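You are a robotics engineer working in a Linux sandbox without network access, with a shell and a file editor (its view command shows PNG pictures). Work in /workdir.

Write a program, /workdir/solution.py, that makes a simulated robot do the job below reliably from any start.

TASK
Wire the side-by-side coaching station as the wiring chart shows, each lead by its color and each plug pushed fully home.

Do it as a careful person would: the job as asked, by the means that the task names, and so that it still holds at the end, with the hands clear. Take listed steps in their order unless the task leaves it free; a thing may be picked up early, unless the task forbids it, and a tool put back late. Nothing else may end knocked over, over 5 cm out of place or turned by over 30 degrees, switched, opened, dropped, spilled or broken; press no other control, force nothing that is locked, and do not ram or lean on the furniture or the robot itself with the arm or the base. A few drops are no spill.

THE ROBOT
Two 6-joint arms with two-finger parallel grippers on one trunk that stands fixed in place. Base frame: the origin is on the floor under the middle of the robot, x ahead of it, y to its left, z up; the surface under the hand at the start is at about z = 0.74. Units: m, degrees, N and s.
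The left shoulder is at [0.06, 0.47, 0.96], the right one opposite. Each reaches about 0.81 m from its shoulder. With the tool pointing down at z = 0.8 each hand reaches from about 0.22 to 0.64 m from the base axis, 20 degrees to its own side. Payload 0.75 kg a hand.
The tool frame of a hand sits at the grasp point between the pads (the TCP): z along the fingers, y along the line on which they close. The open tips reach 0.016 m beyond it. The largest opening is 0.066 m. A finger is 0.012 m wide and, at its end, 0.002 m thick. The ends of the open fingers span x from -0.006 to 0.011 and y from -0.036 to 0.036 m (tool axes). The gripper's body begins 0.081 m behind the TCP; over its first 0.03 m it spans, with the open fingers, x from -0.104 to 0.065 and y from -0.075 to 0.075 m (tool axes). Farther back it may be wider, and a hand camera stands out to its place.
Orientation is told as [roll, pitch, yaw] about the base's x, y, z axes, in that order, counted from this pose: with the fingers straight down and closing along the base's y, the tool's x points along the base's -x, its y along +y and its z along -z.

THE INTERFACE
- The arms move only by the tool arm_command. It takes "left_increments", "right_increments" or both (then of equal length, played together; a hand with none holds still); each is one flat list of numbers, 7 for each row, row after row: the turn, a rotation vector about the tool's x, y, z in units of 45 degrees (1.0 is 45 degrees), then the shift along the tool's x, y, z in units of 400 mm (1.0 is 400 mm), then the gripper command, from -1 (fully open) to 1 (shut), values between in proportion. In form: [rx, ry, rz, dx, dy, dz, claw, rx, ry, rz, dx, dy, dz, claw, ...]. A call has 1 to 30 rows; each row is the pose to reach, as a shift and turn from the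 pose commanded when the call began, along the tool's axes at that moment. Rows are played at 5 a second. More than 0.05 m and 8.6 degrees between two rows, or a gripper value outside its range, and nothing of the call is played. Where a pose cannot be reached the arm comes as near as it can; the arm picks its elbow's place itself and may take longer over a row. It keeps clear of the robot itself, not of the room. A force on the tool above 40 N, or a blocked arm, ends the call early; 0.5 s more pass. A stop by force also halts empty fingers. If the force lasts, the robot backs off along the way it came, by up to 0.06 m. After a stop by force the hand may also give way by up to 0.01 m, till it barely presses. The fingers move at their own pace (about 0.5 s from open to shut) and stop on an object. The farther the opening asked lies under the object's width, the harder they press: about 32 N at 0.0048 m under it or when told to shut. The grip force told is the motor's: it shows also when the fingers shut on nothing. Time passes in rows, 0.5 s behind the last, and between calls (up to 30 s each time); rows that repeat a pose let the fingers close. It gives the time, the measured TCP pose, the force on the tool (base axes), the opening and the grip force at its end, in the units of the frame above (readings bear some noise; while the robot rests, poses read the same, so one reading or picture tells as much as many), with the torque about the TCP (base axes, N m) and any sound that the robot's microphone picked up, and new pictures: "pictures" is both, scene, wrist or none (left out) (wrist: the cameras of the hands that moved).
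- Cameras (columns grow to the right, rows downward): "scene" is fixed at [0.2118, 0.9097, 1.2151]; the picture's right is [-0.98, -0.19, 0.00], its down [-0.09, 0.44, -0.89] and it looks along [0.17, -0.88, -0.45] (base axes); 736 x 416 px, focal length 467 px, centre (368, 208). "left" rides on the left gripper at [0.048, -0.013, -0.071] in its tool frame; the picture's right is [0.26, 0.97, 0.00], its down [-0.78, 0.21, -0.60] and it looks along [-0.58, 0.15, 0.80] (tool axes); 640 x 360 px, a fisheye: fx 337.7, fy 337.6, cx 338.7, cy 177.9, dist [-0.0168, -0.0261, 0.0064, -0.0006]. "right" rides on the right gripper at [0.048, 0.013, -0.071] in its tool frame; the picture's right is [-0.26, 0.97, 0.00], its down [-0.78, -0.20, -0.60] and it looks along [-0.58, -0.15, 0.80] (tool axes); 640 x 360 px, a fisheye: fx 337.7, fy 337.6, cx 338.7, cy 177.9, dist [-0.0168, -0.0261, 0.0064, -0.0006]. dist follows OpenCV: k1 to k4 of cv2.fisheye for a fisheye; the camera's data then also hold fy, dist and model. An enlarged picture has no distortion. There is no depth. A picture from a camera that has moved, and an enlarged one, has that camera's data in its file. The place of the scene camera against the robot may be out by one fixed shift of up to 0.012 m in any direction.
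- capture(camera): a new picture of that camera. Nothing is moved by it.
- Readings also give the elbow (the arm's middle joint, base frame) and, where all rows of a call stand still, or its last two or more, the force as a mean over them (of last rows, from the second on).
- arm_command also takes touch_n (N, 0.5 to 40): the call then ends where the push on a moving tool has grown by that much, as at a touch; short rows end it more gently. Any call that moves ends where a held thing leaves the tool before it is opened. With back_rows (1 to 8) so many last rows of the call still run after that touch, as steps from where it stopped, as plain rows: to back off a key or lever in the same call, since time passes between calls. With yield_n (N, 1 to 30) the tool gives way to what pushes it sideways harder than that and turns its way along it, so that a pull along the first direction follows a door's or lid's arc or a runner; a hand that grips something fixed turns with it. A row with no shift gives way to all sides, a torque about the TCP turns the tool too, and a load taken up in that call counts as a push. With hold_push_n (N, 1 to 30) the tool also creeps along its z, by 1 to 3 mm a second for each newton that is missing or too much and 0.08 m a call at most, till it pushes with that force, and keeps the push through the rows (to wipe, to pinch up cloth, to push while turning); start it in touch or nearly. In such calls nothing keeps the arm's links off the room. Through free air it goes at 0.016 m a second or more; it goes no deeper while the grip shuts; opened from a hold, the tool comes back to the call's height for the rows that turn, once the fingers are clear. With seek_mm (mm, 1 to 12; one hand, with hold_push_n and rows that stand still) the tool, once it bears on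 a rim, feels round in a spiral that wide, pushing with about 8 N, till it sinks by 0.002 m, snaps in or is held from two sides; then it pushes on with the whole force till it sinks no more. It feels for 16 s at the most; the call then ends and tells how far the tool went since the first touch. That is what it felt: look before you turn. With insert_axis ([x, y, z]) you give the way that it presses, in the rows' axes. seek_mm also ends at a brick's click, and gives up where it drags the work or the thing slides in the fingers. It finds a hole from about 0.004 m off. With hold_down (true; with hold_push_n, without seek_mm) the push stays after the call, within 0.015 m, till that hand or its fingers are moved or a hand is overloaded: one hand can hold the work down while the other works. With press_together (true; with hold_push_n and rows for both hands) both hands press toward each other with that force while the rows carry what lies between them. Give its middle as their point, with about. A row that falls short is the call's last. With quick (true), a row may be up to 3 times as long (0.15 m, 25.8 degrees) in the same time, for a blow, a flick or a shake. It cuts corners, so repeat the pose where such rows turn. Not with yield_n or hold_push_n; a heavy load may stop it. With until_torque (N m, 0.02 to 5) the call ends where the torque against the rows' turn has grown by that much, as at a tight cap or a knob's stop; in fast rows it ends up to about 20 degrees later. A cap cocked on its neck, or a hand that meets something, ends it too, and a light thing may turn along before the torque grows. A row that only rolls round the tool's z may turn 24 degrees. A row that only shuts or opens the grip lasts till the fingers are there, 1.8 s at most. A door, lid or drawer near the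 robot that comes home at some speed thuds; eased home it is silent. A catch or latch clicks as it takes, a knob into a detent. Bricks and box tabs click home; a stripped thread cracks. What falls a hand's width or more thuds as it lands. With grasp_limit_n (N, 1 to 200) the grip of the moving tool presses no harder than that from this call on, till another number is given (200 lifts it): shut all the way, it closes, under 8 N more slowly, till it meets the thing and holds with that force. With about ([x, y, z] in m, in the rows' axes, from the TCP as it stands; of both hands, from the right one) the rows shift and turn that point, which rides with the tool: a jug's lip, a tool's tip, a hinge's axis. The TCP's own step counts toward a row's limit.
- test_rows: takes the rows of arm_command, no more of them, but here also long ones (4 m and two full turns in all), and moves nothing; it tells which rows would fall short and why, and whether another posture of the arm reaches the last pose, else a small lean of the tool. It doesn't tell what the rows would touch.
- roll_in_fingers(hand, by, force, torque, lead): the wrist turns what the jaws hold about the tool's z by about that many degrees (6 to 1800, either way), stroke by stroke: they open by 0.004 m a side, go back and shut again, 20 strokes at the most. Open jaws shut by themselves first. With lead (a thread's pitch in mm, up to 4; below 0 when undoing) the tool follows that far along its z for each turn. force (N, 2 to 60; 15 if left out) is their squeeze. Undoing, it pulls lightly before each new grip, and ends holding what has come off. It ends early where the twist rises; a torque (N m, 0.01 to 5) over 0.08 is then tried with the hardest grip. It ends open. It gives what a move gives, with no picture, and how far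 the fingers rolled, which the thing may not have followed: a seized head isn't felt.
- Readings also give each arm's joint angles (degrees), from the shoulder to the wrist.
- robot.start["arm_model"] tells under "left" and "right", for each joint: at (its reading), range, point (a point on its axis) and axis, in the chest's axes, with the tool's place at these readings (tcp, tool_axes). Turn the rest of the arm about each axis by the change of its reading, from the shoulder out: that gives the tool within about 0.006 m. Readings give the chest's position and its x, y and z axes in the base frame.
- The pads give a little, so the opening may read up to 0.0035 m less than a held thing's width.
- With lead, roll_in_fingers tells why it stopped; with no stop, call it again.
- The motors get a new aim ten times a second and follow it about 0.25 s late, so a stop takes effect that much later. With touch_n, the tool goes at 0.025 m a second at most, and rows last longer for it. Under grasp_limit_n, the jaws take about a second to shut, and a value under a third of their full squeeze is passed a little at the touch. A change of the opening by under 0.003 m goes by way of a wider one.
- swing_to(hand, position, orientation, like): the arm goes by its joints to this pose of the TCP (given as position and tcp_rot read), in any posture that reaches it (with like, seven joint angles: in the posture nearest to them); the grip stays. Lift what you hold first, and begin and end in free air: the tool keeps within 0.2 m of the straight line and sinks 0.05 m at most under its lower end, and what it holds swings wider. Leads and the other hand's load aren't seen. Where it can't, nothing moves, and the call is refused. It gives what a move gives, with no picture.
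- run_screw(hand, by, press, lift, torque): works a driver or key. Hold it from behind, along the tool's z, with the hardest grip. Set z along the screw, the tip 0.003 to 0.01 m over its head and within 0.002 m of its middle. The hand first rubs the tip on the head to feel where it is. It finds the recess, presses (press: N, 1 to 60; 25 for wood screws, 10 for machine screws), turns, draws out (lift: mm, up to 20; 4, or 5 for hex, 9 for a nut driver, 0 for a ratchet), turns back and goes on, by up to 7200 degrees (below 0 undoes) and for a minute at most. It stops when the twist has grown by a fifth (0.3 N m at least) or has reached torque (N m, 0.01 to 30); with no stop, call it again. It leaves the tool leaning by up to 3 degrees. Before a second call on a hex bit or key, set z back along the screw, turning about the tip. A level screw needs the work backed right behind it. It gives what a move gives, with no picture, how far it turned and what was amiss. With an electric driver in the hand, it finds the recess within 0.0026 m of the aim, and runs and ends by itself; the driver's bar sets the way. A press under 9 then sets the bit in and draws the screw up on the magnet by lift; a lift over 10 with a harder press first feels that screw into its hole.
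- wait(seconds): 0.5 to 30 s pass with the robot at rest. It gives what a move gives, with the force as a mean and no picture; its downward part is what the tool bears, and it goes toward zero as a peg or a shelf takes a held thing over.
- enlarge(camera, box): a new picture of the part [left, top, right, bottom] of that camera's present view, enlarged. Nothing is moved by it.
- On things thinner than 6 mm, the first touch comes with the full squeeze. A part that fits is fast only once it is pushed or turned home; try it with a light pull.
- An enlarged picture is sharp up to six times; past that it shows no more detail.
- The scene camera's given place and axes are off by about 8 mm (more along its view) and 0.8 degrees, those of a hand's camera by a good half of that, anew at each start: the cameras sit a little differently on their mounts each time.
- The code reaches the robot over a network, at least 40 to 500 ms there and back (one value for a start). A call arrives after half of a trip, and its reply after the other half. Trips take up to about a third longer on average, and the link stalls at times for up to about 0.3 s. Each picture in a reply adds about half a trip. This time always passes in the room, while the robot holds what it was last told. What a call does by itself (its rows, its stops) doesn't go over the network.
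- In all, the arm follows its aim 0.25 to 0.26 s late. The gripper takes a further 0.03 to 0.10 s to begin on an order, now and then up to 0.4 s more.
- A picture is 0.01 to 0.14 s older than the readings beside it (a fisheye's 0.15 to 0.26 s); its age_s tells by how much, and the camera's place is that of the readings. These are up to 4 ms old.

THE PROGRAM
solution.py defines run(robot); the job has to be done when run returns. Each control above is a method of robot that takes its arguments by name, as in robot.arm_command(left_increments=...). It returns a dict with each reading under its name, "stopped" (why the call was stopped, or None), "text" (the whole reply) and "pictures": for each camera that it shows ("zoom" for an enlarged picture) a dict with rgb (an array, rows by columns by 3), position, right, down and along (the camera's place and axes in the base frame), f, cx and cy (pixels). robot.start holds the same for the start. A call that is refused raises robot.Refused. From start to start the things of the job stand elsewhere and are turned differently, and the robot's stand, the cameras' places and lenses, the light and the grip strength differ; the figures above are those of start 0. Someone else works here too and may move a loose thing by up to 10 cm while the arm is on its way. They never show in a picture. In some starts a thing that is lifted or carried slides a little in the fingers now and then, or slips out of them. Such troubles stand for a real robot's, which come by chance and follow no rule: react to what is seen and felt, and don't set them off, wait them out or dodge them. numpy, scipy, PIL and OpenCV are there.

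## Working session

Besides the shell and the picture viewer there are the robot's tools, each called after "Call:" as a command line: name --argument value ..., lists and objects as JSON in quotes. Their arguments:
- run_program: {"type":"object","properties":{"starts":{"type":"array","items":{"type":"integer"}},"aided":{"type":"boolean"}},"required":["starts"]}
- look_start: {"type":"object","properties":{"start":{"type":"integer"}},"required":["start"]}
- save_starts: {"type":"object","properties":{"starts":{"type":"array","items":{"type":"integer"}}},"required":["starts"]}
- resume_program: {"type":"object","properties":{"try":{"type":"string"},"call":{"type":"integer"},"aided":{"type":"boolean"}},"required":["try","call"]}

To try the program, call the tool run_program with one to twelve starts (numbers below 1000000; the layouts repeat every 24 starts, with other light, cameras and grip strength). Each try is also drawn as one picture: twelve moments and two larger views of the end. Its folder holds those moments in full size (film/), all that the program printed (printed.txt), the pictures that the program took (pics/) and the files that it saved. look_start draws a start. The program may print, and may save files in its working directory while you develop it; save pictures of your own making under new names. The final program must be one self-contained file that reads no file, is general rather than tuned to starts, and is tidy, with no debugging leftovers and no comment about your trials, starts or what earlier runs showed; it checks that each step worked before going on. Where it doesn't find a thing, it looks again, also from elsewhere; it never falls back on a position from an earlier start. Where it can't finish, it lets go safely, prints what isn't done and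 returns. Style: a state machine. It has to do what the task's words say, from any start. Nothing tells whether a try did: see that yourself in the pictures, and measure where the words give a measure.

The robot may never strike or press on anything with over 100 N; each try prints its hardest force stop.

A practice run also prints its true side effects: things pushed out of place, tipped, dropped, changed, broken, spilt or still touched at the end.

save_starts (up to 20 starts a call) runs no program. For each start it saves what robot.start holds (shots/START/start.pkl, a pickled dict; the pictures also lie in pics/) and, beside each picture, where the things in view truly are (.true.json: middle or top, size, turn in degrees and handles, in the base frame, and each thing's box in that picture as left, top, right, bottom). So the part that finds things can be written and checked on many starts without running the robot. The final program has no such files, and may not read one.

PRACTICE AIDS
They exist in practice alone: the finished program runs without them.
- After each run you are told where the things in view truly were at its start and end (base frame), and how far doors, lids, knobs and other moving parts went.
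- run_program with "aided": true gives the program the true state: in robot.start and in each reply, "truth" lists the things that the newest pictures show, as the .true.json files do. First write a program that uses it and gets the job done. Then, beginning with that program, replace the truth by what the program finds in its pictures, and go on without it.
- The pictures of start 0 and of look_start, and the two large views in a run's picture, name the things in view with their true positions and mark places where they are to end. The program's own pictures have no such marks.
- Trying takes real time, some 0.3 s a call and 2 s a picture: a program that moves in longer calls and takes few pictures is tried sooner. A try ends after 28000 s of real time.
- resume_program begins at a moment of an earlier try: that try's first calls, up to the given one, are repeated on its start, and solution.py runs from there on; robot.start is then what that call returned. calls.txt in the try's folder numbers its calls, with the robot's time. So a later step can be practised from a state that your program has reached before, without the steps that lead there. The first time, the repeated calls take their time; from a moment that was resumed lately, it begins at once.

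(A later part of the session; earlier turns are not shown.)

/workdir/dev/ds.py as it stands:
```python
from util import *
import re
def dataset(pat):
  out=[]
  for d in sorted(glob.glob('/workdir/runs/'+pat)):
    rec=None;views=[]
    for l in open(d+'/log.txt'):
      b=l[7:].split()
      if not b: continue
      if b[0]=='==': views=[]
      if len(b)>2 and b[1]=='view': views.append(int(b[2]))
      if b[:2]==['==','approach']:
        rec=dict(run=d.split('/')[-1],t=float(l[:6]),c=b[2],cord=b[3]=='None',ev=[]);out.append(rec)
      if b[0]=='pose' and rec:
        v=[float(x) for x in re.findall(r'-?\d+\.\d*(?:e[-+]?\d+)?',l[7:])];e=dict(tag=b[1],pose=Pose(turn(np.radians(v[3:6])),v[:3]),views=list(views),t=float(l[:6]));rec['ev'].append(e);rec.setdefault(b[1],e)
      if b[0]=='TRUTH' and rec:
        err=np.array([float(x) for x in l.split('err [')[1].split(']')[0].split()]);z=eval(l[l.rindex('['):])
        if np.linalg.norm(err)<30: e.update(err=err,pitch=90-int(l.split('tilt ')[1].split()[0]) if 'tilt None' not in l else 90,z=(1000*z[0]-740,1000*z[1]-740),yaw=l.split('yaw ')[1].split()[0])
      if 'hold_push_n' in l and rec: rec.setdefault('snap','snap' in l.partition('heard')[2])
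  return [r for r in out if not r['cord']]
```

```bash
cd /workdir; cat src/60_arm.py; cat src/70_plan.py
```

```text
OPEN = 66.0
JOINT_LAG = np.radians([0.15, 0.5, 0.42, 0.1, 0.2, 0.15])  # how far a joint comes to rest behind its command
LAG_PER_TORQUE = np.radians([0, 0.085, 0, 0, 0, 0])
PLATE = np.array([(-500, -900, 0), (186, 900, 840)])  # the robot's own plate, in the base frame
MOVED = np.radians([0.15, 0.2, 0.25, 0.3, 0.3, 0.3])


class Interrupted(Exception):
    """A move ended early or could not be made."""


@lru_cache(maxsize=None)
def hand_points(opening):
    """Points all over the hand, in the tool's axes."""
    pieces = HAND + [part.points for part in fingers(opening, FINGER, KNUCKLE, CARRIAGE)]
    share = np.linspace(0, 1, 7)[:, None, None, None]
    return np.unique(np.vstack([(share * p[:, None] + (1 - share) * p).reshape(-1, 3) for p in pieces]).round(1), axis=0)


def fisheye_pixels(picture, rays):
    intrinsics = np.array([[picture["f"], 0, picture["cx"]], [0, picture["fy"], picture["cy"]], [0, 0, 1]])
    flat = (rays[:, :2] / np.maximum(rays[:, 2:], 1e-3))[None]
    return cv2.fisheye.distortPoints(flat, intrinsics, np.array(picture["dist"], float))[0]


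class Arm:
    """One arm with its gripper and camera. Poses are the tool's true ones in the station's frame."""

    def __init__(self, robot, name, station):
        self.robot, self.name, self.side = robot, name, 1 if name == "left" else -1
        chest = Pose(turn(rotvec(np.array(robot.start["chest axes"]).T)), 1000 * np.array(robot.start["chest position"]))
        self.linkage = Linkage(robot.start["arm_model"][name], chest)
        self.lens = robot.start["pictures"][name]
        self.read(robot.start)
        self.aim, self.aim_doubt, self.opening = self.reading, 4.0, OPEN
        self.told_mount = self.reading.inv @ camera_pose(self.lens)
        self.calibration = Calibration(self.linkage, station.inv, self.told_mount)

    def read(self, reply):
        turned = Rotation.from_euler("xyz", reply[self.name + "_tcp_rot"], degrees=True).as_matrix()
        self.reading = Pose(turned @ TOOL_DOWN, 1000 * np.array(reply[self.name + "_position"]))
        told = np.radians(reply[self.name + "_joint angles"])[self.linkage.used]
        self.q = self.linkage.inverse(self.reading, told)[0]
        self.gap = 1000 * reply[self.name + "_finger_gap"]
        self.force = np.array(reply[self.name + "_force"])
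        self.reply = reply

    @property
    def pose(self):
        return self.calibration.tool(self.q)

    @property
    def thickness(self):
        """The width of what the fingers hold, allowing for the pads' give."""
        return self.gap + 1.2

    @property
    def mount(self):
        return self.calibration.mount

    def lag(self, q):
        return JOINT_LAG + LAG_PER_TORQUE * abs(self.linkage.weight_torques(q))

    def posture(self, pose):
        """The joint readings for a pose, with the elbow up and the wrist bent down, or None out of reach."""
        local = self.calibration.base.inv @ pose
        x, y, _ = local(-200 * Z) - self.linkage.points[1]
        waist = -self.side * np.arctan2(y, x)
        twist = waist + self.side * np.arctan2(-local.R[0, 1], local.R[1, 1])
        q, miss = self.calibration.joints(pose, np.array([waist, 0.4, 1.5, 0, 1.2, twist]))
        q = wrap(q)
        within = np.all((q > self.linkage.limits[:, 0]) & (q < self.linkage.limits[:, 1]))
        return q if miss < 1 and within and q[4] > 0 else None

    def strain(self, pose):
        """How awkward the posture for a pose is: 0 at ease, infinite where it should not be taken."""
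        hand = (self.calibration.base.inv @ pose)(hand_points(30))
        q = self.posture(pose) if np.linalg.norm(hand - np.clip(hand, *PLATE), axis=1).min() > 5 else None
        if q is None:
            return np.inf
        shoulder, (elbow, forearm, wrist, twist) = q[1] / DEG, abs(q[2:]) / DEG
        shares = np.array([ramp(shoulder, 61, 68.5), ramp(elbow, 60, 32), ramp(elbow, 135, 160), ramp(forearm, 30, 90),
                           ramp(wrist, 32, 11), ramp(wrist, 105, 120), ramp(twist, 155, 169)])
        return np.sum(shares ** 2) if shares.max() < 1 else np.inf

    def rows(self, aims):
        rows = [np.r_[self.aim.step_to(aim) / spread(45, 400), 1 - 2 * min(self.opening / OPEN, 1)] for aim in aims]
        return {self.name + "_increments": np.ravel(rows).tolist()}

    def can_reach(self, pose):
        """Asks the robot itself whether it gets from here to a pose nearby."""
        aim = self.linkage.forward(self.calibration.joints(pose, self.q)[0])[0]
        return "fall short" not in self.robot.test_rows(**self.rows([aim]))["text"]

    def play(self, aims, **options):
        """Commands a row for each aim, a pose as the readings give it. Returns why it was stopped, if it was."""
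        for first in range(0, len(aims), 30):
            batch = aims[first:first + 30]
            self.read(self.robot.arm_command(**self.rows(batch), **options))
            line, self.aim = [self.aim] + batch, batch[-1]
            if "on the row's line" in self.reply["text"]:
                passed = [a.moved(a.step_to(b) * k) for a, b in zip(line, batch) for k in np.linspace(0, 1, 20)]
                self.aim, self.aim_doubt = min(passed, key=lambda aim: np.linalg.norm(aim.p - self.reading.p)), 2.0
            elif "now the measured" in self.reply["text"] or np.any(abs(self.aim.step_to(self.reading)) > spread(12, 70)):
                self.aim, self.aim_doubt = self.reading, 4.0
            trace(self, options)  #DEV
            if self.reply["stopped"]:
                return self.reply["stopped"]
        return None

    def follow_aim(self, before):
        """After a free move, corrects the belief of where the command lies by how far each joint trails it."""
        command, moved, lag = self.linkage.inverse(self.aim, self.q)[0], self.q - before, self.lag(self.q)
        trail = command - self.q
        usual = np.where(abs(moved) > MOVED, np.sign(moved) * lag, np.clip(trail, -1.2 * lag, 1.2 * lag))
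        gain = 1.0 if abs(usual - trail).max() > 2 * DEG else self.aim_doubt / (self.aim_doubt + 1)
        self.aim, self.aim_doubt = self.linkage.forward(command + gain * (usual - trail))[0], gain + 0.6

    def way(self, start, end, pace):
        """The aims between two postures: the tool goes straight and turns as the joints would turn it."""
        first, last = self.linkage.forward(start)[0], self.linkage.forward(end)[0]
        count = 1
        while True:
            shares = np.arange(1, count + 1) / count
            aims = [Pose(self.linkage.forward(start + k * (end - start))[0].R, first.p + k * (last.p - first.p)) for k in shares]
            steps = np.array([a.step_to(b) for a, b in zip([first] + aims, aims)]) / spread(8.2, 47)
            excess = np.linalg.norm(steps.reshape(-1, 3), axis=1).max() / pace
            if excess <= 1:
                return aims
            count = int(count * excess) + 1

    def go(self, *poses, pace=1.0, rest=0, free=True):
        """Moves through poses, commanding each joint beyond its goal by the lag that it will keep."""
        aims, goal, command = [], self.q, self.linkage.inverse(self.aim, self.q)[0]
        for pose in poses:
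            before, goal, start = goal, self.posture(pose), command
            if goal is None:
                raise Interrupted("out of reach")
            command = goal + self.lag(goal) * np.clip((goal - before) / (0.06 * DEG), -1, 1)
            aims += self.way(start, command, pace)
        stopped = self.play(aims + aims[-1:] * rest)
        if stopped:
            raise Interrupted(stopped)
        if free:
            self.follow_aim(before)
        note("      go", (goal - self.q) / DEG, self.pose.p - pose.p)  #DEV

    def fly(self, pose, height=120, pace=1.0):
        """Moves to a pose by a way on which the whole hand keeps this high above the table."""
        def raised(low):
            return low.shifted(max(height - low(hand_points(OPEN))[:, 2].min(), 0) * Z)

        if np.all(abs(self.pose.step_to(pose)) < spread(12, 25)):
            return self.go(pose, pace=0.5, rest=1)
        ends = [raised(end) for end in (self.pose, pose) if raised(end).p[2] > end.p[2] + 5]
        return self.go(*[end for end in ends if self.posture(end) is not None], pose, pace=pace, rest=2)

    def park(self):
        self.fly(self.calibration.base @ Pose(tool_axes(0, 0), (310, self.side * 470, TABLE_HEIGHT + 220)))

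    def grip(self, opening):
        """Moves the fingers, and again if a stop halted them."""
        self.opening = opening
        if self.play([self.aim] * 2):
            self.play([self.aim.shifted(0.5 * Z)] * 2)

    def shift(self, *shifts):
        """Shifts the command through these offsets, as far as the arm can follow."""
        corners = np.vstack([np.zeros(3), *shifts]) @ self.calibration.base.R
        self.play([self.aim.shifted(offset) for a, b in zip(corners, corners[1:])
                   for offset in np.linspace(a, b, 2 + int(np.linalg.norm(b - a) / 18))[1:]])

    def push(self, force, seek):
        """Pushes toward the devices, feeling for a hole, and eases off again. Tells whether something snapped in."""
        start = self.reading
        self.play([self.aim] * 6, hold_push_n=force, seek_mm=seek, insert_axis=self.pose.R[0].tolist())
        snapped = "snap" in self.reply["text"].partition("heard:")[2].split("\n")[0]
        if not self.reply["stopped"]:
            self.aim, self.aim_doubt = self.aim.shifted(self.reading.p - start.p - self.force[0] / 3 * X), 4.0
        for _ in range(3):
            if self.force[0] < -8:
                self.shift(self.force[0] / 4 * X)
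        return snapped

    def look(self, point, radius):
        """An enlarged view of what lies within `radius` of a point."""
        camera = self.pose @ self.mount
        corners = fisheye_pixels(self.lens, camera.inv(point) + radius * grid((-1, 1), (-1, 1), (0,)))
        size = np.array(self.lens["rgb"].shape[1::-1])
        box = np.r_[np.clip(corners.min(axis=0), 0, size - 60), np.clip(corners.max(axis=0), 60, size)]
        picture = self.robot.enlarge(camera=self.name, box=np.round(box).astype(int).tolist())["pictures"]["zoom"]
        view = View(picture, camera)
        view.hidden = view.cover([part.at(self.pose) for part in fingers(self.gap, FINGER, KNUCKLE)], 0.7)
        view.built = view.cover(DEVICES, 2.0)
        keep(self, view, picture, self.reply.get("truth"))  #DEV
        return view

    def look_at_held(self, point, radius):
        """A view of what the fingers hold, of which only the one on the camera's side hides anything."""
        view = self.look(point, radius)
        near = [part.at(self.pose) for part in fingers(self.gap, FINGER, KNUCKLE) if self.side * part.points[0, 1] < 0]
        view.hidden, view.built = view.cover(near, 0.7), view.hidden
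        return view

    def find_mount(self, views):
        """Finds the camera's true place on the hand from views of the open fingers, adding one with this background."""
        view = self.look(self.pose((0, 0, 5)), 62)
        view.pose, view.hidden, view.built = Pose(), 0 * view.hidden, view.hidden | view.built
        parts, sigma = [part.at(self.told_mount.inv) for part in fingers(self.gap, FINGER)], spread(0.4, (4, 4, 8))
        guesses = [Match(view, parts, Pose(p=depth * Z), (1, 3), 3).search(sigma, 2000)[0] for depth in (-7, 7)]
        view.maps.clear()
        views.append(view)
        fits = [fit_pose(views, parts, guess, Pose(), sigma, (2, 1, 0.5, 0.4), 2)
                for guess in guesses + [self.mount.inv @ self.told_mount]]
        pose, _, found = max(fits, key=lambda fit: fit[2])
        self.calibration.mount = self.told_mount @ pose.inv
        self.calibration.solve()
        note("mount", self.name, self.mount.p, found)  #DEV
        return found > 0.7

    def learn_from(self, view, focus):
        """Corrects the view's pose against the devices, and the calibration with it. Tells whether it could."""
        doubt = self.calibration.doubt(self.q, focus)
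        guess = view.pose  #DEV
        covariance = locate_view(view, focus, doubt)
        note("    learn", self.name, doubt / spread(1, 1), covariance is not None and Pose(p=focus).step_to(view.pose @ guess.inv @ Pose(p=focus)) / spread(1, 1))  #DEV
        if covariance is not None:
            self.calibration.learn(self.q, view.pose, focus, covariance)
            view.built = view.cover(DEVICES, 2.0)
        return covariance is not None

    def viewing(self, point, heading, dip, distance):
        """The tool's pose from which the camera sees a point just past the fingertips."""
        ray = unit(np.array([24.0, 0.0, 16.0]) - self.mount.p)
        R = tool_axes(0, np.arccos(-ray[0]) - dip)
        R = turn((heading - np.arctan2(*(R @ ray)[1::-1])) * Z) @ R
        return Pose(R, point - R @ (self.mount.p + distance * ray))


# ---------------------------------------------------------------- planning

LEANS = np.radians([22, 30, 16, 38, 46])
ROLLS = np.radians([0, -12, 12, -22, 22, -30, 30])
SLANT = np.radians([2.2, 0, 1.5])  # half of the roll and yaw that a socket's play allows a plug
GRIP_AT = -15.5  # the middle of the pads along a plug
JAW_ROOM, TIGHT_ROOM = 13.0, 7.0  # how much wider than a plug the fingers open, in the clear and among other things
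SHADOW_OR_THING = 0.6  # how much a black patch on the table counts as clutter
AROUND_PLUG = grid(range(-33, 18, 3), range(-21, 22, 3), (0,))


def shove(pose, goal):
    """How far a move to the goal drives a plug back along its stiff cable, whose loop then pushes other things."""
    return max((pose.p - goal) @ pose.R[:, 0], 0)


def grip_pose(lean, depth, along=GRIP_AT):
    """The tool in a plug's frame, with the fingertips `depth` past the plug's axis."""
    R = tool_axes(0, lean)
    tips = grid((-1.5, 8.5), (0,), (16,)) @ R.T
    middle = tips.mean(axis=0)
    on_axis = middle - R[:, 2] * (middle[2] - tips[:, 2].min() - depth) / R[2, 2]
    return Pose(R, along * X - on_axis)


def entry(arm, socket, tool):
    """The strain, and the plug's pose when home, if held by a tool at this pose in its frame.

    Where the socket is at the end of the arm's reach, the plug is slanted a little toward the shoulder.
    """
    options = []
    for share in (0, 1, 2):
        home = Pose(turn(-arm.side * share * SLANT), socket.centre)
        options.append((max(arm.strain(home.shifted(x * X) @ tool) for x in (3, -30)) + 0.4 * share, home))
    return min(options, key=lambda option: option[0])


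@lru_cache(maxsize=None)
def entry_strain(arm, socket, lean):
    return entry(arm, socket, grip_pose(lean, 6))[0]


@dataclass
class Grasp:
    """A way of taking a plug off the table."""
    arm: Arm
    plug: Plug
    lean: float
    roll: float
    backward: bool = False
    along: float = GRIP_AT
    room: float = JAW_ROOM
    covered: bool = False
    cost: float = np.inf

    @property
    def axis(self):
        """The plug's frame once the shut fingers have set it square to them."""
        return Pose(self.plug.footprint.R @ turn(self.plug.pitch * Y) @ turn(self.roll * X), self.plug.pose.p)

    @property
    def width(self):
        return self.plug.span(self.axis.R[:, 1])

    @property
    def squaring(self):
        """How far the fingers roll a flat plug as they shut."""
        return 0.0 if self.plug.shape.round else wrap(4 * (self.roll - self.plug.roll)) / 4

    def pose(self, room, height=0.0):
        """The tool this high above where its fingers, `room` wider than the plug, reach down round it."""
        axis, about = self.axis, Pose(turn(np.pi * self.backward * Z), self.along * X)
        pose = axis @ about @ grip_pose(self.lean, 6, 0)
        lowest = min(pose(part.points)[:, 2].min() for part in fingers(self.width + room, FINGER))
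        return pose.shifted(axis.R[:, 2] * max(-lowest, 0) / axis.R[2, 2] + height * Z)

    @property
    def hover(self):
        pose = self.pose(JAW_ROOM, 50)
        return pose.shifted(-30 * pose.R[:, 2] * (1, 1, 0))


@dataclass
class Tow:
    """A plug that is to be drawn by its cable: where it is or was lost from sight, and how far it is from the grip."""
    end: np.ndarray
    length: float

    def landing(self, spot):
        """Where the plug comes to lie if the grip is taken to this spot."""
        return self.end + unit(spot - self.end) * max(np.linalg.norm(spot - self.end) - self.length, 0)


class Search:
    """The odds that a lead's missing plug lies at each place on the table."""
    PLACES = np.moveaxis(np.mgrid[-300:81:20, -580:621:20, 6:7][..., 0], 0, -1).astype(float)

    def __init__(self, colour, hints, ends):
        x, y, _ = np.moveaxis(self.PLACES, -1, 0)
        self.colour, self.room = colour, np.where((x > -10) & (abs(y) < 410) | (x < -270), 0.03, 1)
        self.odds = self.room * (0.001 + 0.05 * self.near(np.mean(ends, axis=0), 250) + sum(self.near(hint, 50) for hint in hints))

    def near(self, point, reach):
        return np.exp(-0.5 * np.sum((self.PLACES - point) ** 2, axis=-1) / reach ** 2)

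    @property
    def likeliest(self):
        return self.PLACES.reshape(-1, 3)[ndimage.gaussian_filter(self.odds, 2.5, mode="constant").argmax()]

    def take_in(self, view, plugs):
        """Lowers the odds where the view shows the table, and raises them where the lead leaves it and at unclear plugs."""
        uv = view.project(self.PLACES)
        lead = view.likeness(self.colour) * (view.hidden | cv2.dilate(view.built, np.ones((41, 41))) == 0)
        coloured = sample(cv2.dilate(lead, np.ones((25, 25))), uv) > 0.6
        clear = ndimage.minimum_filter(view.shows_well(self.PLACES), 3)
        leaving = np.minimum(8 * ndimage.gaussian_filter(np.float32(coloured & ~clear), 2), 1)
        self.odds *= (1 - 0.8 * self.near(self.likeliest, 60)) * np.where(clear, 0.03 + 0.15 * coloured, 0.7 + 4 * leaving)
        self.odds += sum(self.odds.max() * self.room * self.near(plug.middle, 40) for plug in plugs if plug.score < 0.45)


class Table:
    """What is known to lie on the table and to sit in the sockets."""
    CORNER = np.array([-320.0, -640.0])
    CELLS = (440, 1280)

    def __init__(self):
        self.loose, self.seated = [], {}
        self.failed = []  # plugs as they lay when a try at taking them failed
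        self.random, self.whim = np.random.default_rng(0), 0.0  # whim: how much chance varies the choice of grasp
        self.clutter = np.full(self.CELLS, 0.3, np.float32)
        self.cells = np.dstack([np.moveaxis(np.indices(self.CELLS), 0, -1) + self.CORNER + 0.5, np.full(self.CELLS, 2.0)])

    def update(self, view, colours):
        """Takes over what the view shows: the clutter, and the loose plugs of these colours."""
        seen = view.shows_well(self.cells)
        things = np.max([view.likeness(colour) * (SHADOW_OR_THING if colour == "black" else 1) for colour in SHAPES], axis=0)
        self.clutter[seen] = sample(things, view.project(self.cells[seen]))
        view.built = view.built | view.cover([part.at(Pose(p=socket.centre)) for socket, colour in self.seated.items()
                                              for part in SHAPES[colour].parts(colour)], 3.0)
        found = [plug for colour in colours for plug in find_plugs(view, colour)]
        for plug in found: mark([view], plug.colour, plug.pose); note("    plug", plug.colour, plug.middle, plug.pose.heading / DEG, plug.score, plug.roll / DEG, *plug.under)  #DEV

        def same(new, old, within):
            return new.colour == old.colour and view.apart(new.middle, old.middle) < within

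        def outdated(old):
            body = old.pose(grid(range(-34, 0, 4), (-2, 2), (0,)))
            gone = view.shows_well(body).all() and sample(view.likeness(old.colour), view.project(body)).mean() < 0.2
            return gone or any(same(new, old, 12) and (new.score > old.score - 0.1 or not same(new, old, 7)) for new in found)

        kept = [old for old in self.loose if not outdated(old)]
        self.loose = kept + [new for new in found if not any(same(new, old, 12) for old in kept)]
        return found

    def close_look(self, view, expected):
        """Takes over a close view of a plug or a piece of cable, and returns that as the view shows it."""
        self.forget(expected)
        found = self.update(view, [expected.colour])
        if expected.shape is CORD:
            return sharpened(view, refit(view, expected, spread((0, 0, 4), (1, 5.5, 0))), spread(0.5, 0.4))
        near = [plug for plug in found if view.apart(plug.middle, expected.middle) < 25]
        if not any(view.apart(plug.pose.p, expected.pose.p) < 8 for plug in near):
            near.append(expected)
        plug = max((judged(view, lying_plug(view, guess)) for guess in near),
                   key=lambda plug: plug.score - view.apart(plug.middle, expected.middle) / 100)
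        self.loose = [other for other in self.loose if other.colour != plug.colour or view.apart(other.middle, plug.middle) > 10] + [plug]
        return plug

    def failures(self, plug):
        return sum(plug.is_at(other, 15) for other in self.failed)

    def trust(self, plug):
        return min(plug.score, 0.65) - 0.05 * self.failures(plug) * (plug.score < 0.6)

    def unplugged(self, colour):
        return 2 - list(self.seated.values()).count(colour)

    def plugs(self, colour, least=0.3):
        """The likeliest loose plugs of a lead."""
        likely = [plug for plug in self.loose if plug.colour == colour and self.trust(plug) > least]
        return sorted(likely, key=self.trust, reverse=True)[:self.unplugged(colour)]

    def all_found(self, colour):
        return len(self.plugs(colour, 0.45)) == self.unplugged(colour)

    def buries(self, socket, plugs):
        """How much a plug in this socket would stand in the way of taking these loose ones."""
        return sum(ramp(abs(plug.middle[1] - socket.y), 45, 20) * ramp(plug.middle[0], -150, -50) for plug in plugs)

    def forget(self, plug):
        self.loose = [other for other in self.loose if not plug.is_at(other, 8)]

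    def litter(self, points):
        """The share of these places on the table that something covers."""
        return sample(self.clutter, (points[:, :2] - self.CORNER)[:, ::-1], 1.0).mean()

    def beside(self, plug, along, width):
        """The share of two strips, either side of a plug at this place along it, that something covers."""
        strip = grid(along + np.arange(-7, 7), plug.across / 2 + np.arange(2, width), (0,))
        places = plug.footprint(np.vstack([strip, strip * (1, -1, 1)]))
        others = [other.footprint.inv(places) + BODY_LENGTH / 2 * X for other in self.loose if other.score > 0.5 and not plug.is_at(other, 10)]
        return max([self.litter(places)] + [np.all(abs(local) < (15, 7, 1), axis=1).mean() for local in others])

    def in_the_way(self, plug):
        """How much lies where the fingers would close on a plug, at the best place along it, and that place."""
        return min((self.beside(plug, x, 9) + abs(x - GRIP_AT) / 40, x) for x in GRIP_AT + np.arange(-3, 3))

    def clearance(self, pose, opening):
        """The hand's distance from the devices, the chart's side of the table and the seated plugs."""
        boxes = [[(150, -450, 0), (500, 450, 300)]]
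        for part in DEVICES:
            low, high = part.points.min(axis=0), part.points.max(axis=0)
            boxes += [[low, (*high[:2], (2 * DEVICE_HEIGHT + high[2]) / 3)], [low + 30 * X, high + 10 * Z]]
        boxes += [socket.centre + [(-40, -7, -6), (0, 7, 6)] for socket in self.seated]
        low, high = np.array(boxes, float).transpose(1, 0, 2)[:, :, None]
        points = pose(hand_points(round(opening)))
        points = points[points[:, 0] > -60]
        return np.linalg.norm(points - np.clip(points, low, high), axis=2).min(initial=20)

    def grasp_cost(self, grasp):
        upper_finger = (grasp.width + 3) * abs(np.sin(grasp.roll))
        if abs(grasp.squaring) > 31 * DEG or upper_finger > grasp.plug.middle[2] + grasp.plug.span(Z) / 2 - 0.3:
            return np.inf
        pose = grasp.pose(JAW_ROOM)
        cost = grasp.arm.strain(pose)
        if cost == np.inf or pose(np.vstack(HAND))[:, 2].min() < 5:
            return np.inf
        room = min(self.clearance(pose, grasp.width + JAW_ROOM), self.clearance(grasp.hover, 44))
        if room < 2 or grasp.arm.strain(grasp.hover) == np.inf:
            return np.inf
        cost += self.whim * self.random.random() + (grasp.squaring / (24 * DEG)) ** 4
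        return cost + 2 * ramp(room, 9, 2) + (grasp.roll / (18 * DEG)) ** 2 + abs(grasp.lean - LEANS[0]) / (30 * DEG)

    def direct_grasp(self, arms, plug, socket, rolls=ROLLS):
        """The easiest grasp with which the same hand can also put the plug into the socket, or None."""
        grasps, rolls = [], [roll for roll in rolls if plug.shape.round or abs(roll - plug.roll) < 45 * DEG]
        for arm, lean in product(arms, LEANS):
            strain = entry_strain(arm, socket, lean)
            for roll in rolls if strain < np.inf else ():
                grasps.append(Grasp(arm, plug, lean, roll))
                grasps[-1].cost = 1.5 * strain + 0.4 * (lean < LEANS[0]) + self.grasp_cost(grasps[-1])
        return min((grasp for grasp in grasps if grasp.cost < np.inf), key=lambda grasp: grasp.cost, default=None)

    def any_grasp(self, arms, plug):
        """The easiest grasp for moving the plug on the table, or None."""
        grasps = [Grasp(arm, plug, *how) for arm in arms for how in product(np.radians([22, 0, 38, -20]), ROLLS, (False, True))]
        for grasp in grasps:
            grasp.cost = self.grasp_cost(grasp) + grasp.backward
        return min((grasp for grasp in grasps if grasp.cost < np.inf), key=lambda grasp: grasp.cost, default=None)

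    def tows(self, arms, path, colour, tow):
        """Ways (cost, grasp, tow) of gripping a cable along this path; `tow` holds for the path's start."""
        options = []
        for length, piece in list(cord_pieces(path, colour))[:50:2]:
            hindrance = self.in_the_way(piece)[0] + 0.2 * self.failures(piece)
            if hindrance < 0.2 + 0.25 * self.whim and len(options) < 5 and (grasp := self.any_grasp(arms, piece)):
                options.append((grasp.cost + 12 * hindrance + length / 30, grasp, replace(tow, length=tow.length + length)))
        return options

    def set_down(self, arm, pose, held):
        """The pose lowered till the fingertips or what they hold all but touch the table, or None if it is awkward."""
        points = np.vstack([hand_points(round(arm.gap + 6)), held.points])
        pose = pose.shifted((2.5 - pose(points)[:, 2].min()) * Z)
        return pose if arm.strain(pose) < 1.2 and self.clearance(pose, 30) > 8 and pose(held.middle)[2] < 30 else None

    def resting_place(self, arms, arm, held, socket, roll):
        """The tool's pose that lays the held plug, rolled, on a bare spot from which it can be plugged in."""
        now = arm.pose @ held.pose
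        anchors = [end.centre for end, colour in self.seated.items() if colour == held.colour]
        spots = [Pose(turn(heading * DEG * Z), (x, y, held.shape.height / 2))
                 for x, y, heading in product(range(-135, -50, 25), range(-420, 440, 30), range(-90, 181, 30))]

        def trouble(spot):
            taut = any(np.linalg.norm(spot.p - anchor) > 300 for anchor in anchors)
            way = np.linalg.norm(spot.p - now.p) + 1.5 * abs(spot.p[1] - socket.y) + 2 * shove(now, spot.p)
            turning = abs(wrap(spot.heading - now.heading)) + 0.8 * abs(spot.heading)
            return 10 * taut + 12 * self.litter(spot(AROUND_PLUG)) + way / 300 + turning / 3

        easiest = 1.5 * min(entry_strain(taker, socket, lean) for taker, lean in product(arms, LEANS))
        fallback = None
        for spot in sorted(spots, key=trouble)[:400]:
            pose = self.set_down(arm, spot @ Pose(turn(roll * X)) @ held.pose.inv, held)
            grasp = pose and self.direct_grasp(arms, replace(held, pose=spot), socket, (0,))
            if grasp and grasp.cost < easiest + 2 + self.whim:
                return pose
            fallback = fallback or pose
        return fallback

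    def towing_place(self, arm, held, tow):
        """The tool's pose that lays the held cable so that its plug is drawn onto a bare spot in the open."""
        now = arm.pose @ held.pose
        anchors = [end.centre - 60 * X for end, colour in self.seated.items() if colour == held.colour]
        slack = [max(CORD_LENGTH - tow.length - 40, np.linalg.norm(now.p - anchor)) for anchor in anchors]

        def trouble(spot):
            taut = any(np.linalg.norm(spot - anchor) > most for anchor, most in zip(anchors, slack))
            drawn, landing = np.linalg.norm(spot - tow.end) - tow.length, tow.landing(spot)
            outside = max(abs(landing[0] + 130) - 55, 0) + max(40 - drawn, 0)
            litter = self.litter(landing + AROUND_PLUG) + 0.3 * self.litter(spot + AROUND_PLUG)
            return 100 * taut + outside / 20 + 6 * litter + np.linalg.norm(spot - now.p) / 120

        for spot in sorted(grid(range(-200, -50, 20), range(-480, 500, 20), (2,)), key=trouble)[:60]:
            swing = wrap(np.arctan2(*(tow.end - spot)[1::-1]) - now.heading)
            for share in (0.7, 0.35, 0):
                pose = self.set_down(arm, Pose(turn((now.heading + share * swing) * Z), spot) @ held.pose.inv, held)
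                if pose:
                    return pose
        return None
```

```bash
cd /workdir; cat dev/lg.sh dev/vw.sh dev/build.sh; cat dev/ed.py; ls runs | tail -30
```

```text
#!/bin/bash
# lg.sh RUN t0 t1 [grep -v pattern]
awk -v a=$2 -v b=$3 '$1>=a && $1<=b' /workdir/runs/$1/log.txt | grep -v -E "${4:-zzzz}" | sed -E "s/ +/ /g; s/'insert_axis': \[[^]]*\],?//; s/ drift .*//; s/the commanded pose is now the measured one//; s/the (left|right) tool went since the first touch/went/" | awk '{ if ($2=="go") {$1="";$2=""; printf "%s", $0} else printf "\n%s", $0}' | cut -c1-240
#!/bin/bash
# vw.sh RUN t0 t1 : view numbers with states
awk -v a=$2 -v b=$3 '$2=="=="{s=$3} $1>=a && $1<=b && $3=="view"{printf "%s:%s@%d ", $4, s, $1}' /workdir/runs/$1/log.txt; echo
#!/bin/bash
# build.sh -> solution.py with logs ; build.sh final -> stripped
cd /workdir; cat src/[0-9]*.py > dev/lib.py
sed '/^#DEV{/,/^#DEV}/d; /#DEV$/d' dev/lib.py > dev/final.py
if [ "$1" = final ]; then cp dev/final.py solution.py; else cp dev/lib.py solution.py; fi
import re
def sub(f,a,b,n=1):
    f='/workdir/src/'+f.replace('.py','')+'.py';s=open(f).read(); assert a in s,(f,a); open(f,'w').write(s.replace(a,b,n))
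def func(f,name,new):
    """replace a whole def (top level or method) by new text"""
    f='/workdir/src/'+f.replace('.py','')+'.py';L=open(f).read().split('\n')
    i=[k for k,l in enumerate(L) if re.match(r' *def %s\('%name,l)];assert len(i)==1,(name,i);i=i[0];ind=len(L[i])-len(L[i].lstrip());j=i+1
    while j<len(L) and (not L[j].strip() or len(L[j])-len(L[j].lstrip())>ind): j+=1
    while not L[j-1].strip(): j-=1
    open(f,'w').write('\n'.join(L[:i]+(new.strip('\n').split('\n') if new else [])+L[j+(not new):]))
014_start33
014_start35
014_start37
014_start38
014_start41
014_start44
015_start24
015_start27
015_start32
015_start34
015_start36
015_start39
015_start40
015_start42
015_start43
015_start45
015_start46
015_start47
016_start49
016_start50
016_start52
016_start53
016_start56
016_start59
016_start61
016_start64
016_start65
016_start66
016_start67
016_start68
```

```bash
cd /workdir/dev; python tipstat.py '016*' | cut -c1-200 | tail -170; cat tipstat.py
```

```text
start49  101 yellow splitter COACH         l true y -0.1 z -0.6 yaw  0 pitch  1 | believed y  0.2 z -0.6 yaw 0.0 pitch 0.2 |  8s True
start49  139 yellow coach amplifier LINE   l true y  0.9 z -0.2 yaw  0 pitch  0 | believed y  0.5 z  0.1 yaw 0.0 pitch-0.2 |  8s True
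start49  238 red    recorder INPUT         r true y -0.1 z -0.6 yaw  0 pitch  1 | believed y  0.1 z  0.0 yaw 0.0 pitch-0.1 |  8s True
start49  414 white  recorder USB           r true y -0.1 z  0.2 yaw  0 pitch -1 | believed y -0.6 z -0.3 yaw-0.1 pitch 0.1 |  8s True
start49  453 black  splitter PHONE         l true y  0.9 z  1.8 yaw  0 pitch  0 | believed y  0.6 z  0.6 yaw 0.2 pitch 0.1 |  8s True
start49  492 black  console AUDIO          r true y  0.0 z  6.9 yaw -2 pitch-12 | believed y -0.3 z -0.7 yaw-0.0 pitch-0.1 |  4s False
start49  504 black  console AUDIO          r true y -0.5 z -1.1 yaw -1 pitch  2 | believed y -0.9 z -0.4 yaw-0.1 pitch-0.1 |  8s True
start50  350 green  splitter TRAINEE       l true y  0.1 z  0.4 yaw  0 pitch  1 | believed y  0.3 z  0.6 yaw 0.1 pitch-0.1 |  9s True
start50  660 yellow coach amplifier LINE   l true y  0.5 z -1.1 yaw  1 pitch  2 | believed y  0.4 z -0.2 yaw 0.2 pitch 0.1 |  3s False
start52  112 green  splitter TRAINEE       l true y  0.1 z -0.6 yaw  0 pitch  1 | believed y  0.8 z -0.1 yaw-0.0 pitch 0.0 |  3s False
start52  342 red    recorder INPUT         r true y  0.1 z -1.2 yaw  0 pitch  0 | believed y  0.1 z -0.7 yaw 0.3 pitch-0.1 |  5s False
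start56  177 red    recorder INPUT         r true y -1.0 z -0.2 yaw  0 pitch  0 | believed y -0.3 z -0.5 yaw 0.3 pitch-0.2 | 16s True
start56  233 red    splitter RECORD        r true y  2.0 z  0.8 yaw  0 pitch  0 | believed y  2.0 z  1.6 yaw 0.3 pitch-0.1 |  9s False
start56  279 red    splitter RECORD        r true y  0.0 z -1.6 yaw  0 pitch  1 | believed y -0.1 z -0.6 yaw 0.1 pitch-0.0 |  4s False
start56  327 green  splitter TRAINEE       l true y  0.0 z -1.6 yaw  0 pitch  1 | believed y  0.2 z -0.2 yaw 0.2 pitch 0.1 |  3s False
start56  386 green  trainee amplifier LINE l true y  0.0 z -1.6 yaw  0 pitch  1 | believed y  0.4 z -1.2 yaw 0.0 pitch-0.1 |  3s False
start56  402 green  trainee amplifier LINE l true y -0.6 z -0.5 yaw  1 pitch  3 | believed y -1.0 z -0.4 yaw 0.1 pitch-0.1 | 18s False
start59  196 red    recorder INPUT         r true y -0.4 z  0.4 yaw -1 pitch  1 | believed y  0.2 z  0.6 yaw-0.1 pitch 0.0 |  9s True
start59  248 red    splitter RECORD        r true y  0.4 z -1.2 yaw  1 pitch  0 | believed y  1.0 z -0.7 yaw 0.0 pitch-0.2 |  4s False
start59  264 red    splitter RECORD        r true y -0.1 z -0.1 yaw  2 pitch  2 | believed y  0.2 z -0.4 yaw 0.1 pitch 0.1 |  4s False
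start59  353 yellow splitter COACH         l true y  0.0 z -0.2 yaw  0 pitch  0 | believed y  0.7 z -0.3 yaw 0.3 pitch 0.1 |  9s True
start61  140 green  trainee amplifier LINE l true y  0.2 z -0.6 yaw  0 pitch  1 | believed y -0.1 z -0.7 yaw-0.1 pitch 0.1 |  3s False
start61  250 red    recorder INPUT         r true y  0.2 z  0.4 yaw  0 pitch  1 | believed y -0.0 z  0.1 yaw-0.1 pitch-0.3 | 10s True
start61  288 red    splitter RECORD        r true y  1.2 z  0.4 yaw  0 pitch  1 | believed y  0.6 z  0.2 yaw 0.1 pitch-0.1 |  9s True
start61  445 yellow coach amplifier LINE   l true y -0.8 z -0.2 yaw  0 pitch  0 | believed y -0.8 z -0.3 yaw 0.1 pitch 0.3 |  3s False
start61  502 yellow splitter COACH         l true y -0.2 z -1.2 yaw -1 pitch  0 | believed y  0.3 z -1.3 yaw-0.2 pitch 0.2 |  4s False
start61  542 white  hub USB                r true y  0.2 z  0.2 yaw  0 pitch -1 | believed y -0.3 z -0.1 yaw-0.1 pitch-0.1 |  9s True
start64  116 yellow splitter COACH         l true y -0.3 z -0.6 yaw -1 pitch  1 | believed y -0.3 z -0.4 yaw-0.1 pitch 0.1 |  9s True
start64  305 red    splitter RECORD        r true y -0.2 z -1.6 yaw  4 pitch  1 | believed y -0.1 z -0.7 yaw 0.0 pitch 0.2 |  5s False
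start64  355 red    splitter RECORD        l true y  0.1 z -0.2 yaw  0 pitch  0 | believed y -0.1 z -0.0 yaw-0.0 pitch 0.0 |  8s True
start64  468 black  console AUDIO          r true y  0.1 z  0.8 yaw  0 pitch  0 | believed y  0.6 z  0.6 yaw-0.1 pitch 0.1 |  9s True
start65  322 red    splitter RECORD        l true y -0.8 z -1.6 yaw  0 pitch  1 | believed y -0.4 z -0.6 yaw 0.2 pitch 0.1 |  4s False
start65  332 red    splitter RECORD        l true y -0.1 z -1.5 yaw -3 pitch  3 | believed y -0.1 z -0.8 yaw 0.0 pitch-0.0 |  4s False
start66  355 green  splitter TRAINEE       l true y  0.0 z -0.8 yaw  0 pitch -1 | believed y -0.0 z -0.7 yaw-0.1 pitch 0.0 |  4s False
start67  106 white  hub USB                r true y -0.9 z  0.8 yaw  0 pitch  0 | believed y -0.3 z  0.2 yaw-0.1 pitch 0.1 |  8s True
start67  250 red    recorder INPUT         r true y -0.9 z -0.6 yaw  0 pitch  1 | believed y  0.4 z -0.6 yaw-0.0 pitch 0.1 |  3s False
start67  477 black  splitter PHONE         l true y -1.3 z  0.4 yaw -1 pitch  1 | believed y -0.5 z -0.5 yaw-0.2 pitch 0.3 | 18s False
start67  505 black  splitter PHONE         l true y  0.2 z  1.4 yaw -2 pitch  1 | believed y  0.2 z -0.8 yaw-0.2 pitch 0.0 |  4s False
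start67  577 black  console AUDIO          l true y  0.2 z  0.8 yaw -2 pitch  0 | believed y -0.3 z  0.2 yaw 0.2 pitch 0.2 |  5s False
start67  688 green  splitter TRAINEE       l true y -0.3 z -0.2 yaw -1 pitch  0 | believed y -0.2 z -0.7 yaw-0.1 pitch-0.1 |  8s True
start67  942 black  console AUDIO          l true y -0.2 z  0.4 yaw -3 pitch  1 | believed y  0.4 z -0.2 yaw 0.0 pitch 0.2 |  6s False
start67 1091 black  console AUDIO          l true y -0.3 z -0.6 yaw -1 pitch  1 | believed y  0.1 z -0.6 yaw-0.2 pitch 0.2 |  3s False
start67 1101 black  console AUDIO          l true y -0.9 z  1.4 yaw  0 pitch  1 | believed y -0.1 z  0.2 yaw-0.2 pitch 0.2 |  3s False
start67 1154 black  splitter PHONE         l true y -0.9 z  0.8 yaw  0 pitch  0 | believed y -0.7 z -0.1 yaw 0.1 pitch 0.2 | 18s False
start67 1210 black  splitter PHONE         l true y -0.9 z  0.8 yaw  0 pitch  0 | believed y -0.4 z -0.5 yaw 0.2 pitch 0.1 | 18s False
start67 1268 black  splitter PHONE         l true y -0.9 z  1.4 yaw  0 pitch  1 | believed y -0.1 z -0.1 yaw-0.0 pitch 0.3 | 14s False
start67 1289 black  splitter PHONE         l true y -0.5 z  1.2 yaw  1 pitch  6 | believed y -0.1 z -0.4 yaw 0.1 pitch 0.1 |  8s False
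start67 1303 black  splitter PHONE         l true y -0.9 z  2.9 yaw  0 pitch  2 | believed y -0.5 z  0.5 yaw 0.2 pitch-0.2 | 17s False
start68  227 red    recorder INPUT         r true y  0.0 z  0.8 yaw  0 pitch  0 | believed y  0.1 z  0.1 yaw 0.1 pitch 0.1 | 12s True
start68  306 red    splitter RECORD        l true y  0.0 z  0.4 yaw  0 pitch  1 | believed y -0.2 z  0.4 yaw-0.0 pitch-0.1 |  9s True
start68  476 black  console AUDIO          r true y  1.0 z  0.1 yaw  0 pitch  4 | believed y  0.6 z  1.6 yaw 0.3 pitch 0.1 | 10s True
start68  514 white  recorder USB           r true y  1.0 z -0.2 yaw  0 pitch  0 | believed y  0.2 z -0.3 yaw-0.0 pitch 0.1 |  8s True
start68  603 green  splitter TRAINEE       l true y  0.0 z -1.6 yaw  0 pitch  1 | believed y -0.0 z -0.8 yaw-0.1 pitch 0.1 |  5s False
red green yellow l 63 mean [-0.19 -0.55 -0.02  0.87 -0.04 -0.33 -0.02  0.02  5.46] sd [0.61 0.75 0.63 0.9  0.42 0.44 0.13 0.13 2.24]
red green yellow r 20 mean [-0.   -0.31  0.2   0.7   0.24 -0.1   0.04 -0.    6.71] sd [0.7  0.87 1.08 0.71 0.53 0.68 0.14 0.17 3.2 ]
black l 20 mean [-0.42  0.82 -0.55  0.65 -0.06 -0.21 -0.05  0.11  7.8 ] sd [0.63 0.84 0.97 1.42 0.4  0.44 0.18 0.15 5.42]
black r 13 mean [ 0.02  0.84 -0.08 -0.46  0.06 -0.03 -0.03  0.03  5.18] sd [0.61 1.87 0.92 3.57 0.51 0.62 0.14 0.08 2.06]
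white r 24 mean [-0.01  0.23  0.04 -0.46  0.02 -0.24 -0.08  0.04  5.89] sd [0.6  0.42 0.2  0.71 0.4  0.35 0.11 0.13 1.4 ]
from ds import *
# true tip offset before the push, using the truth in the base frame against the final seated places
for r in dataset(sys.argv[1]):
    ev=r['ev']
    for i,b in enumerate(ev):
        if b['tag']=='before' and 'err' in b: pass
import re
rows=[]
for d in sorted(glob.glob('/workdir/runs/'+sys.argv[1])):
    L=open(d+'/log.txt').read().split('\n');recs=[];cur=None
    for l in L:
        b=l[7:].split()
        if b[:2]==['==','align']: col=b[2];sock=' '.join(b[3:-1]);cur=None
        if b[:2]==['pose','before']: bel=[float(x) for x in re.findall(r'-?\d+\.\d*(?:e[-+]?\d+)?',l[7:])]
        if b[:2]==['TRUTH','before']:
            c=1000*np.array(eval(l[l.index('['):l.index(']')+1]));yaw=float(l.split('yaw ')[1].split()[0]);tilt=l.split('tilt ')[1].split()[0]
            cur=dict(t=float(l[:6]),col=col,sock=sock,c=c,yaw=(yaw+180)%180-90,pitch=90-int(tilt) if tilt!='None' else 0,bel=bel,push=[]);recs.append(cur)
        if 'hold_push_n' in l and cur: cur['push'].append((float(l[:6]),'snap' in l.partition('heard')[2]));cur['arm']=b[1]
        if b[:2]==['TRUTH','pushed'] and cur: cur['end']=1000*np.array(eval(l[l.index('['):l.index(']')+1]))
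    S={s.name:s for s in SOCKETS}
    ok=[r for r in recs if r['col']!='blue' and r['push'] and r['push'][-1][1] and 'end' in r]
    if not ok: continue
    y0=np.mean([r['end'][1]-S[r['sock']].y for r in ok])
    for r in recs:
        if r['col']=='blue' or not r['push']: continue
        h=(SHAPES[r['col']].tip[0]+36)/2;ty=r['c'][1]-y0-S[r['sock']].y+h*r['yaw']*DEG;tz=r['c'][2]-768.2-h*r['pitch']*DEG
        P=Pose(turn(np.radians(r['bel'][3:6])),r['bel'][:3]);bt=P(SHAPES[r['col']].tip[0]*X)-S[r['sock']].centre
        rows.append((d[-7:],r['t'],r['col'],r['sock'],r['arm'],ty,tz,r['yaw'],r['pitch'],bt[1],bt[2],r['bel'][5],r['bel'][4],r['push'][0][0]-r['t'],r['push'][0][1]))
for r in rows:
    if not r[-1] or r[-2]>7.5: print('%s %4.0f %-6s %-22s %s true y%5.1f z%5.1f yaw%3.0f pitch%3.0f | believed y%5.1f z%5.1f yaw%4.1f pitch%4.1f | %2.0fs %s'%r)
for c in('red green yellow','black','white'):
  for a in'lr':
    A=np.array([r[5:14] for r in rows if r[2] in c and r[4]==a])
    if len(A): print(c,a,len(A),'mean',A.mean(0),'sd',A.std(0))
```

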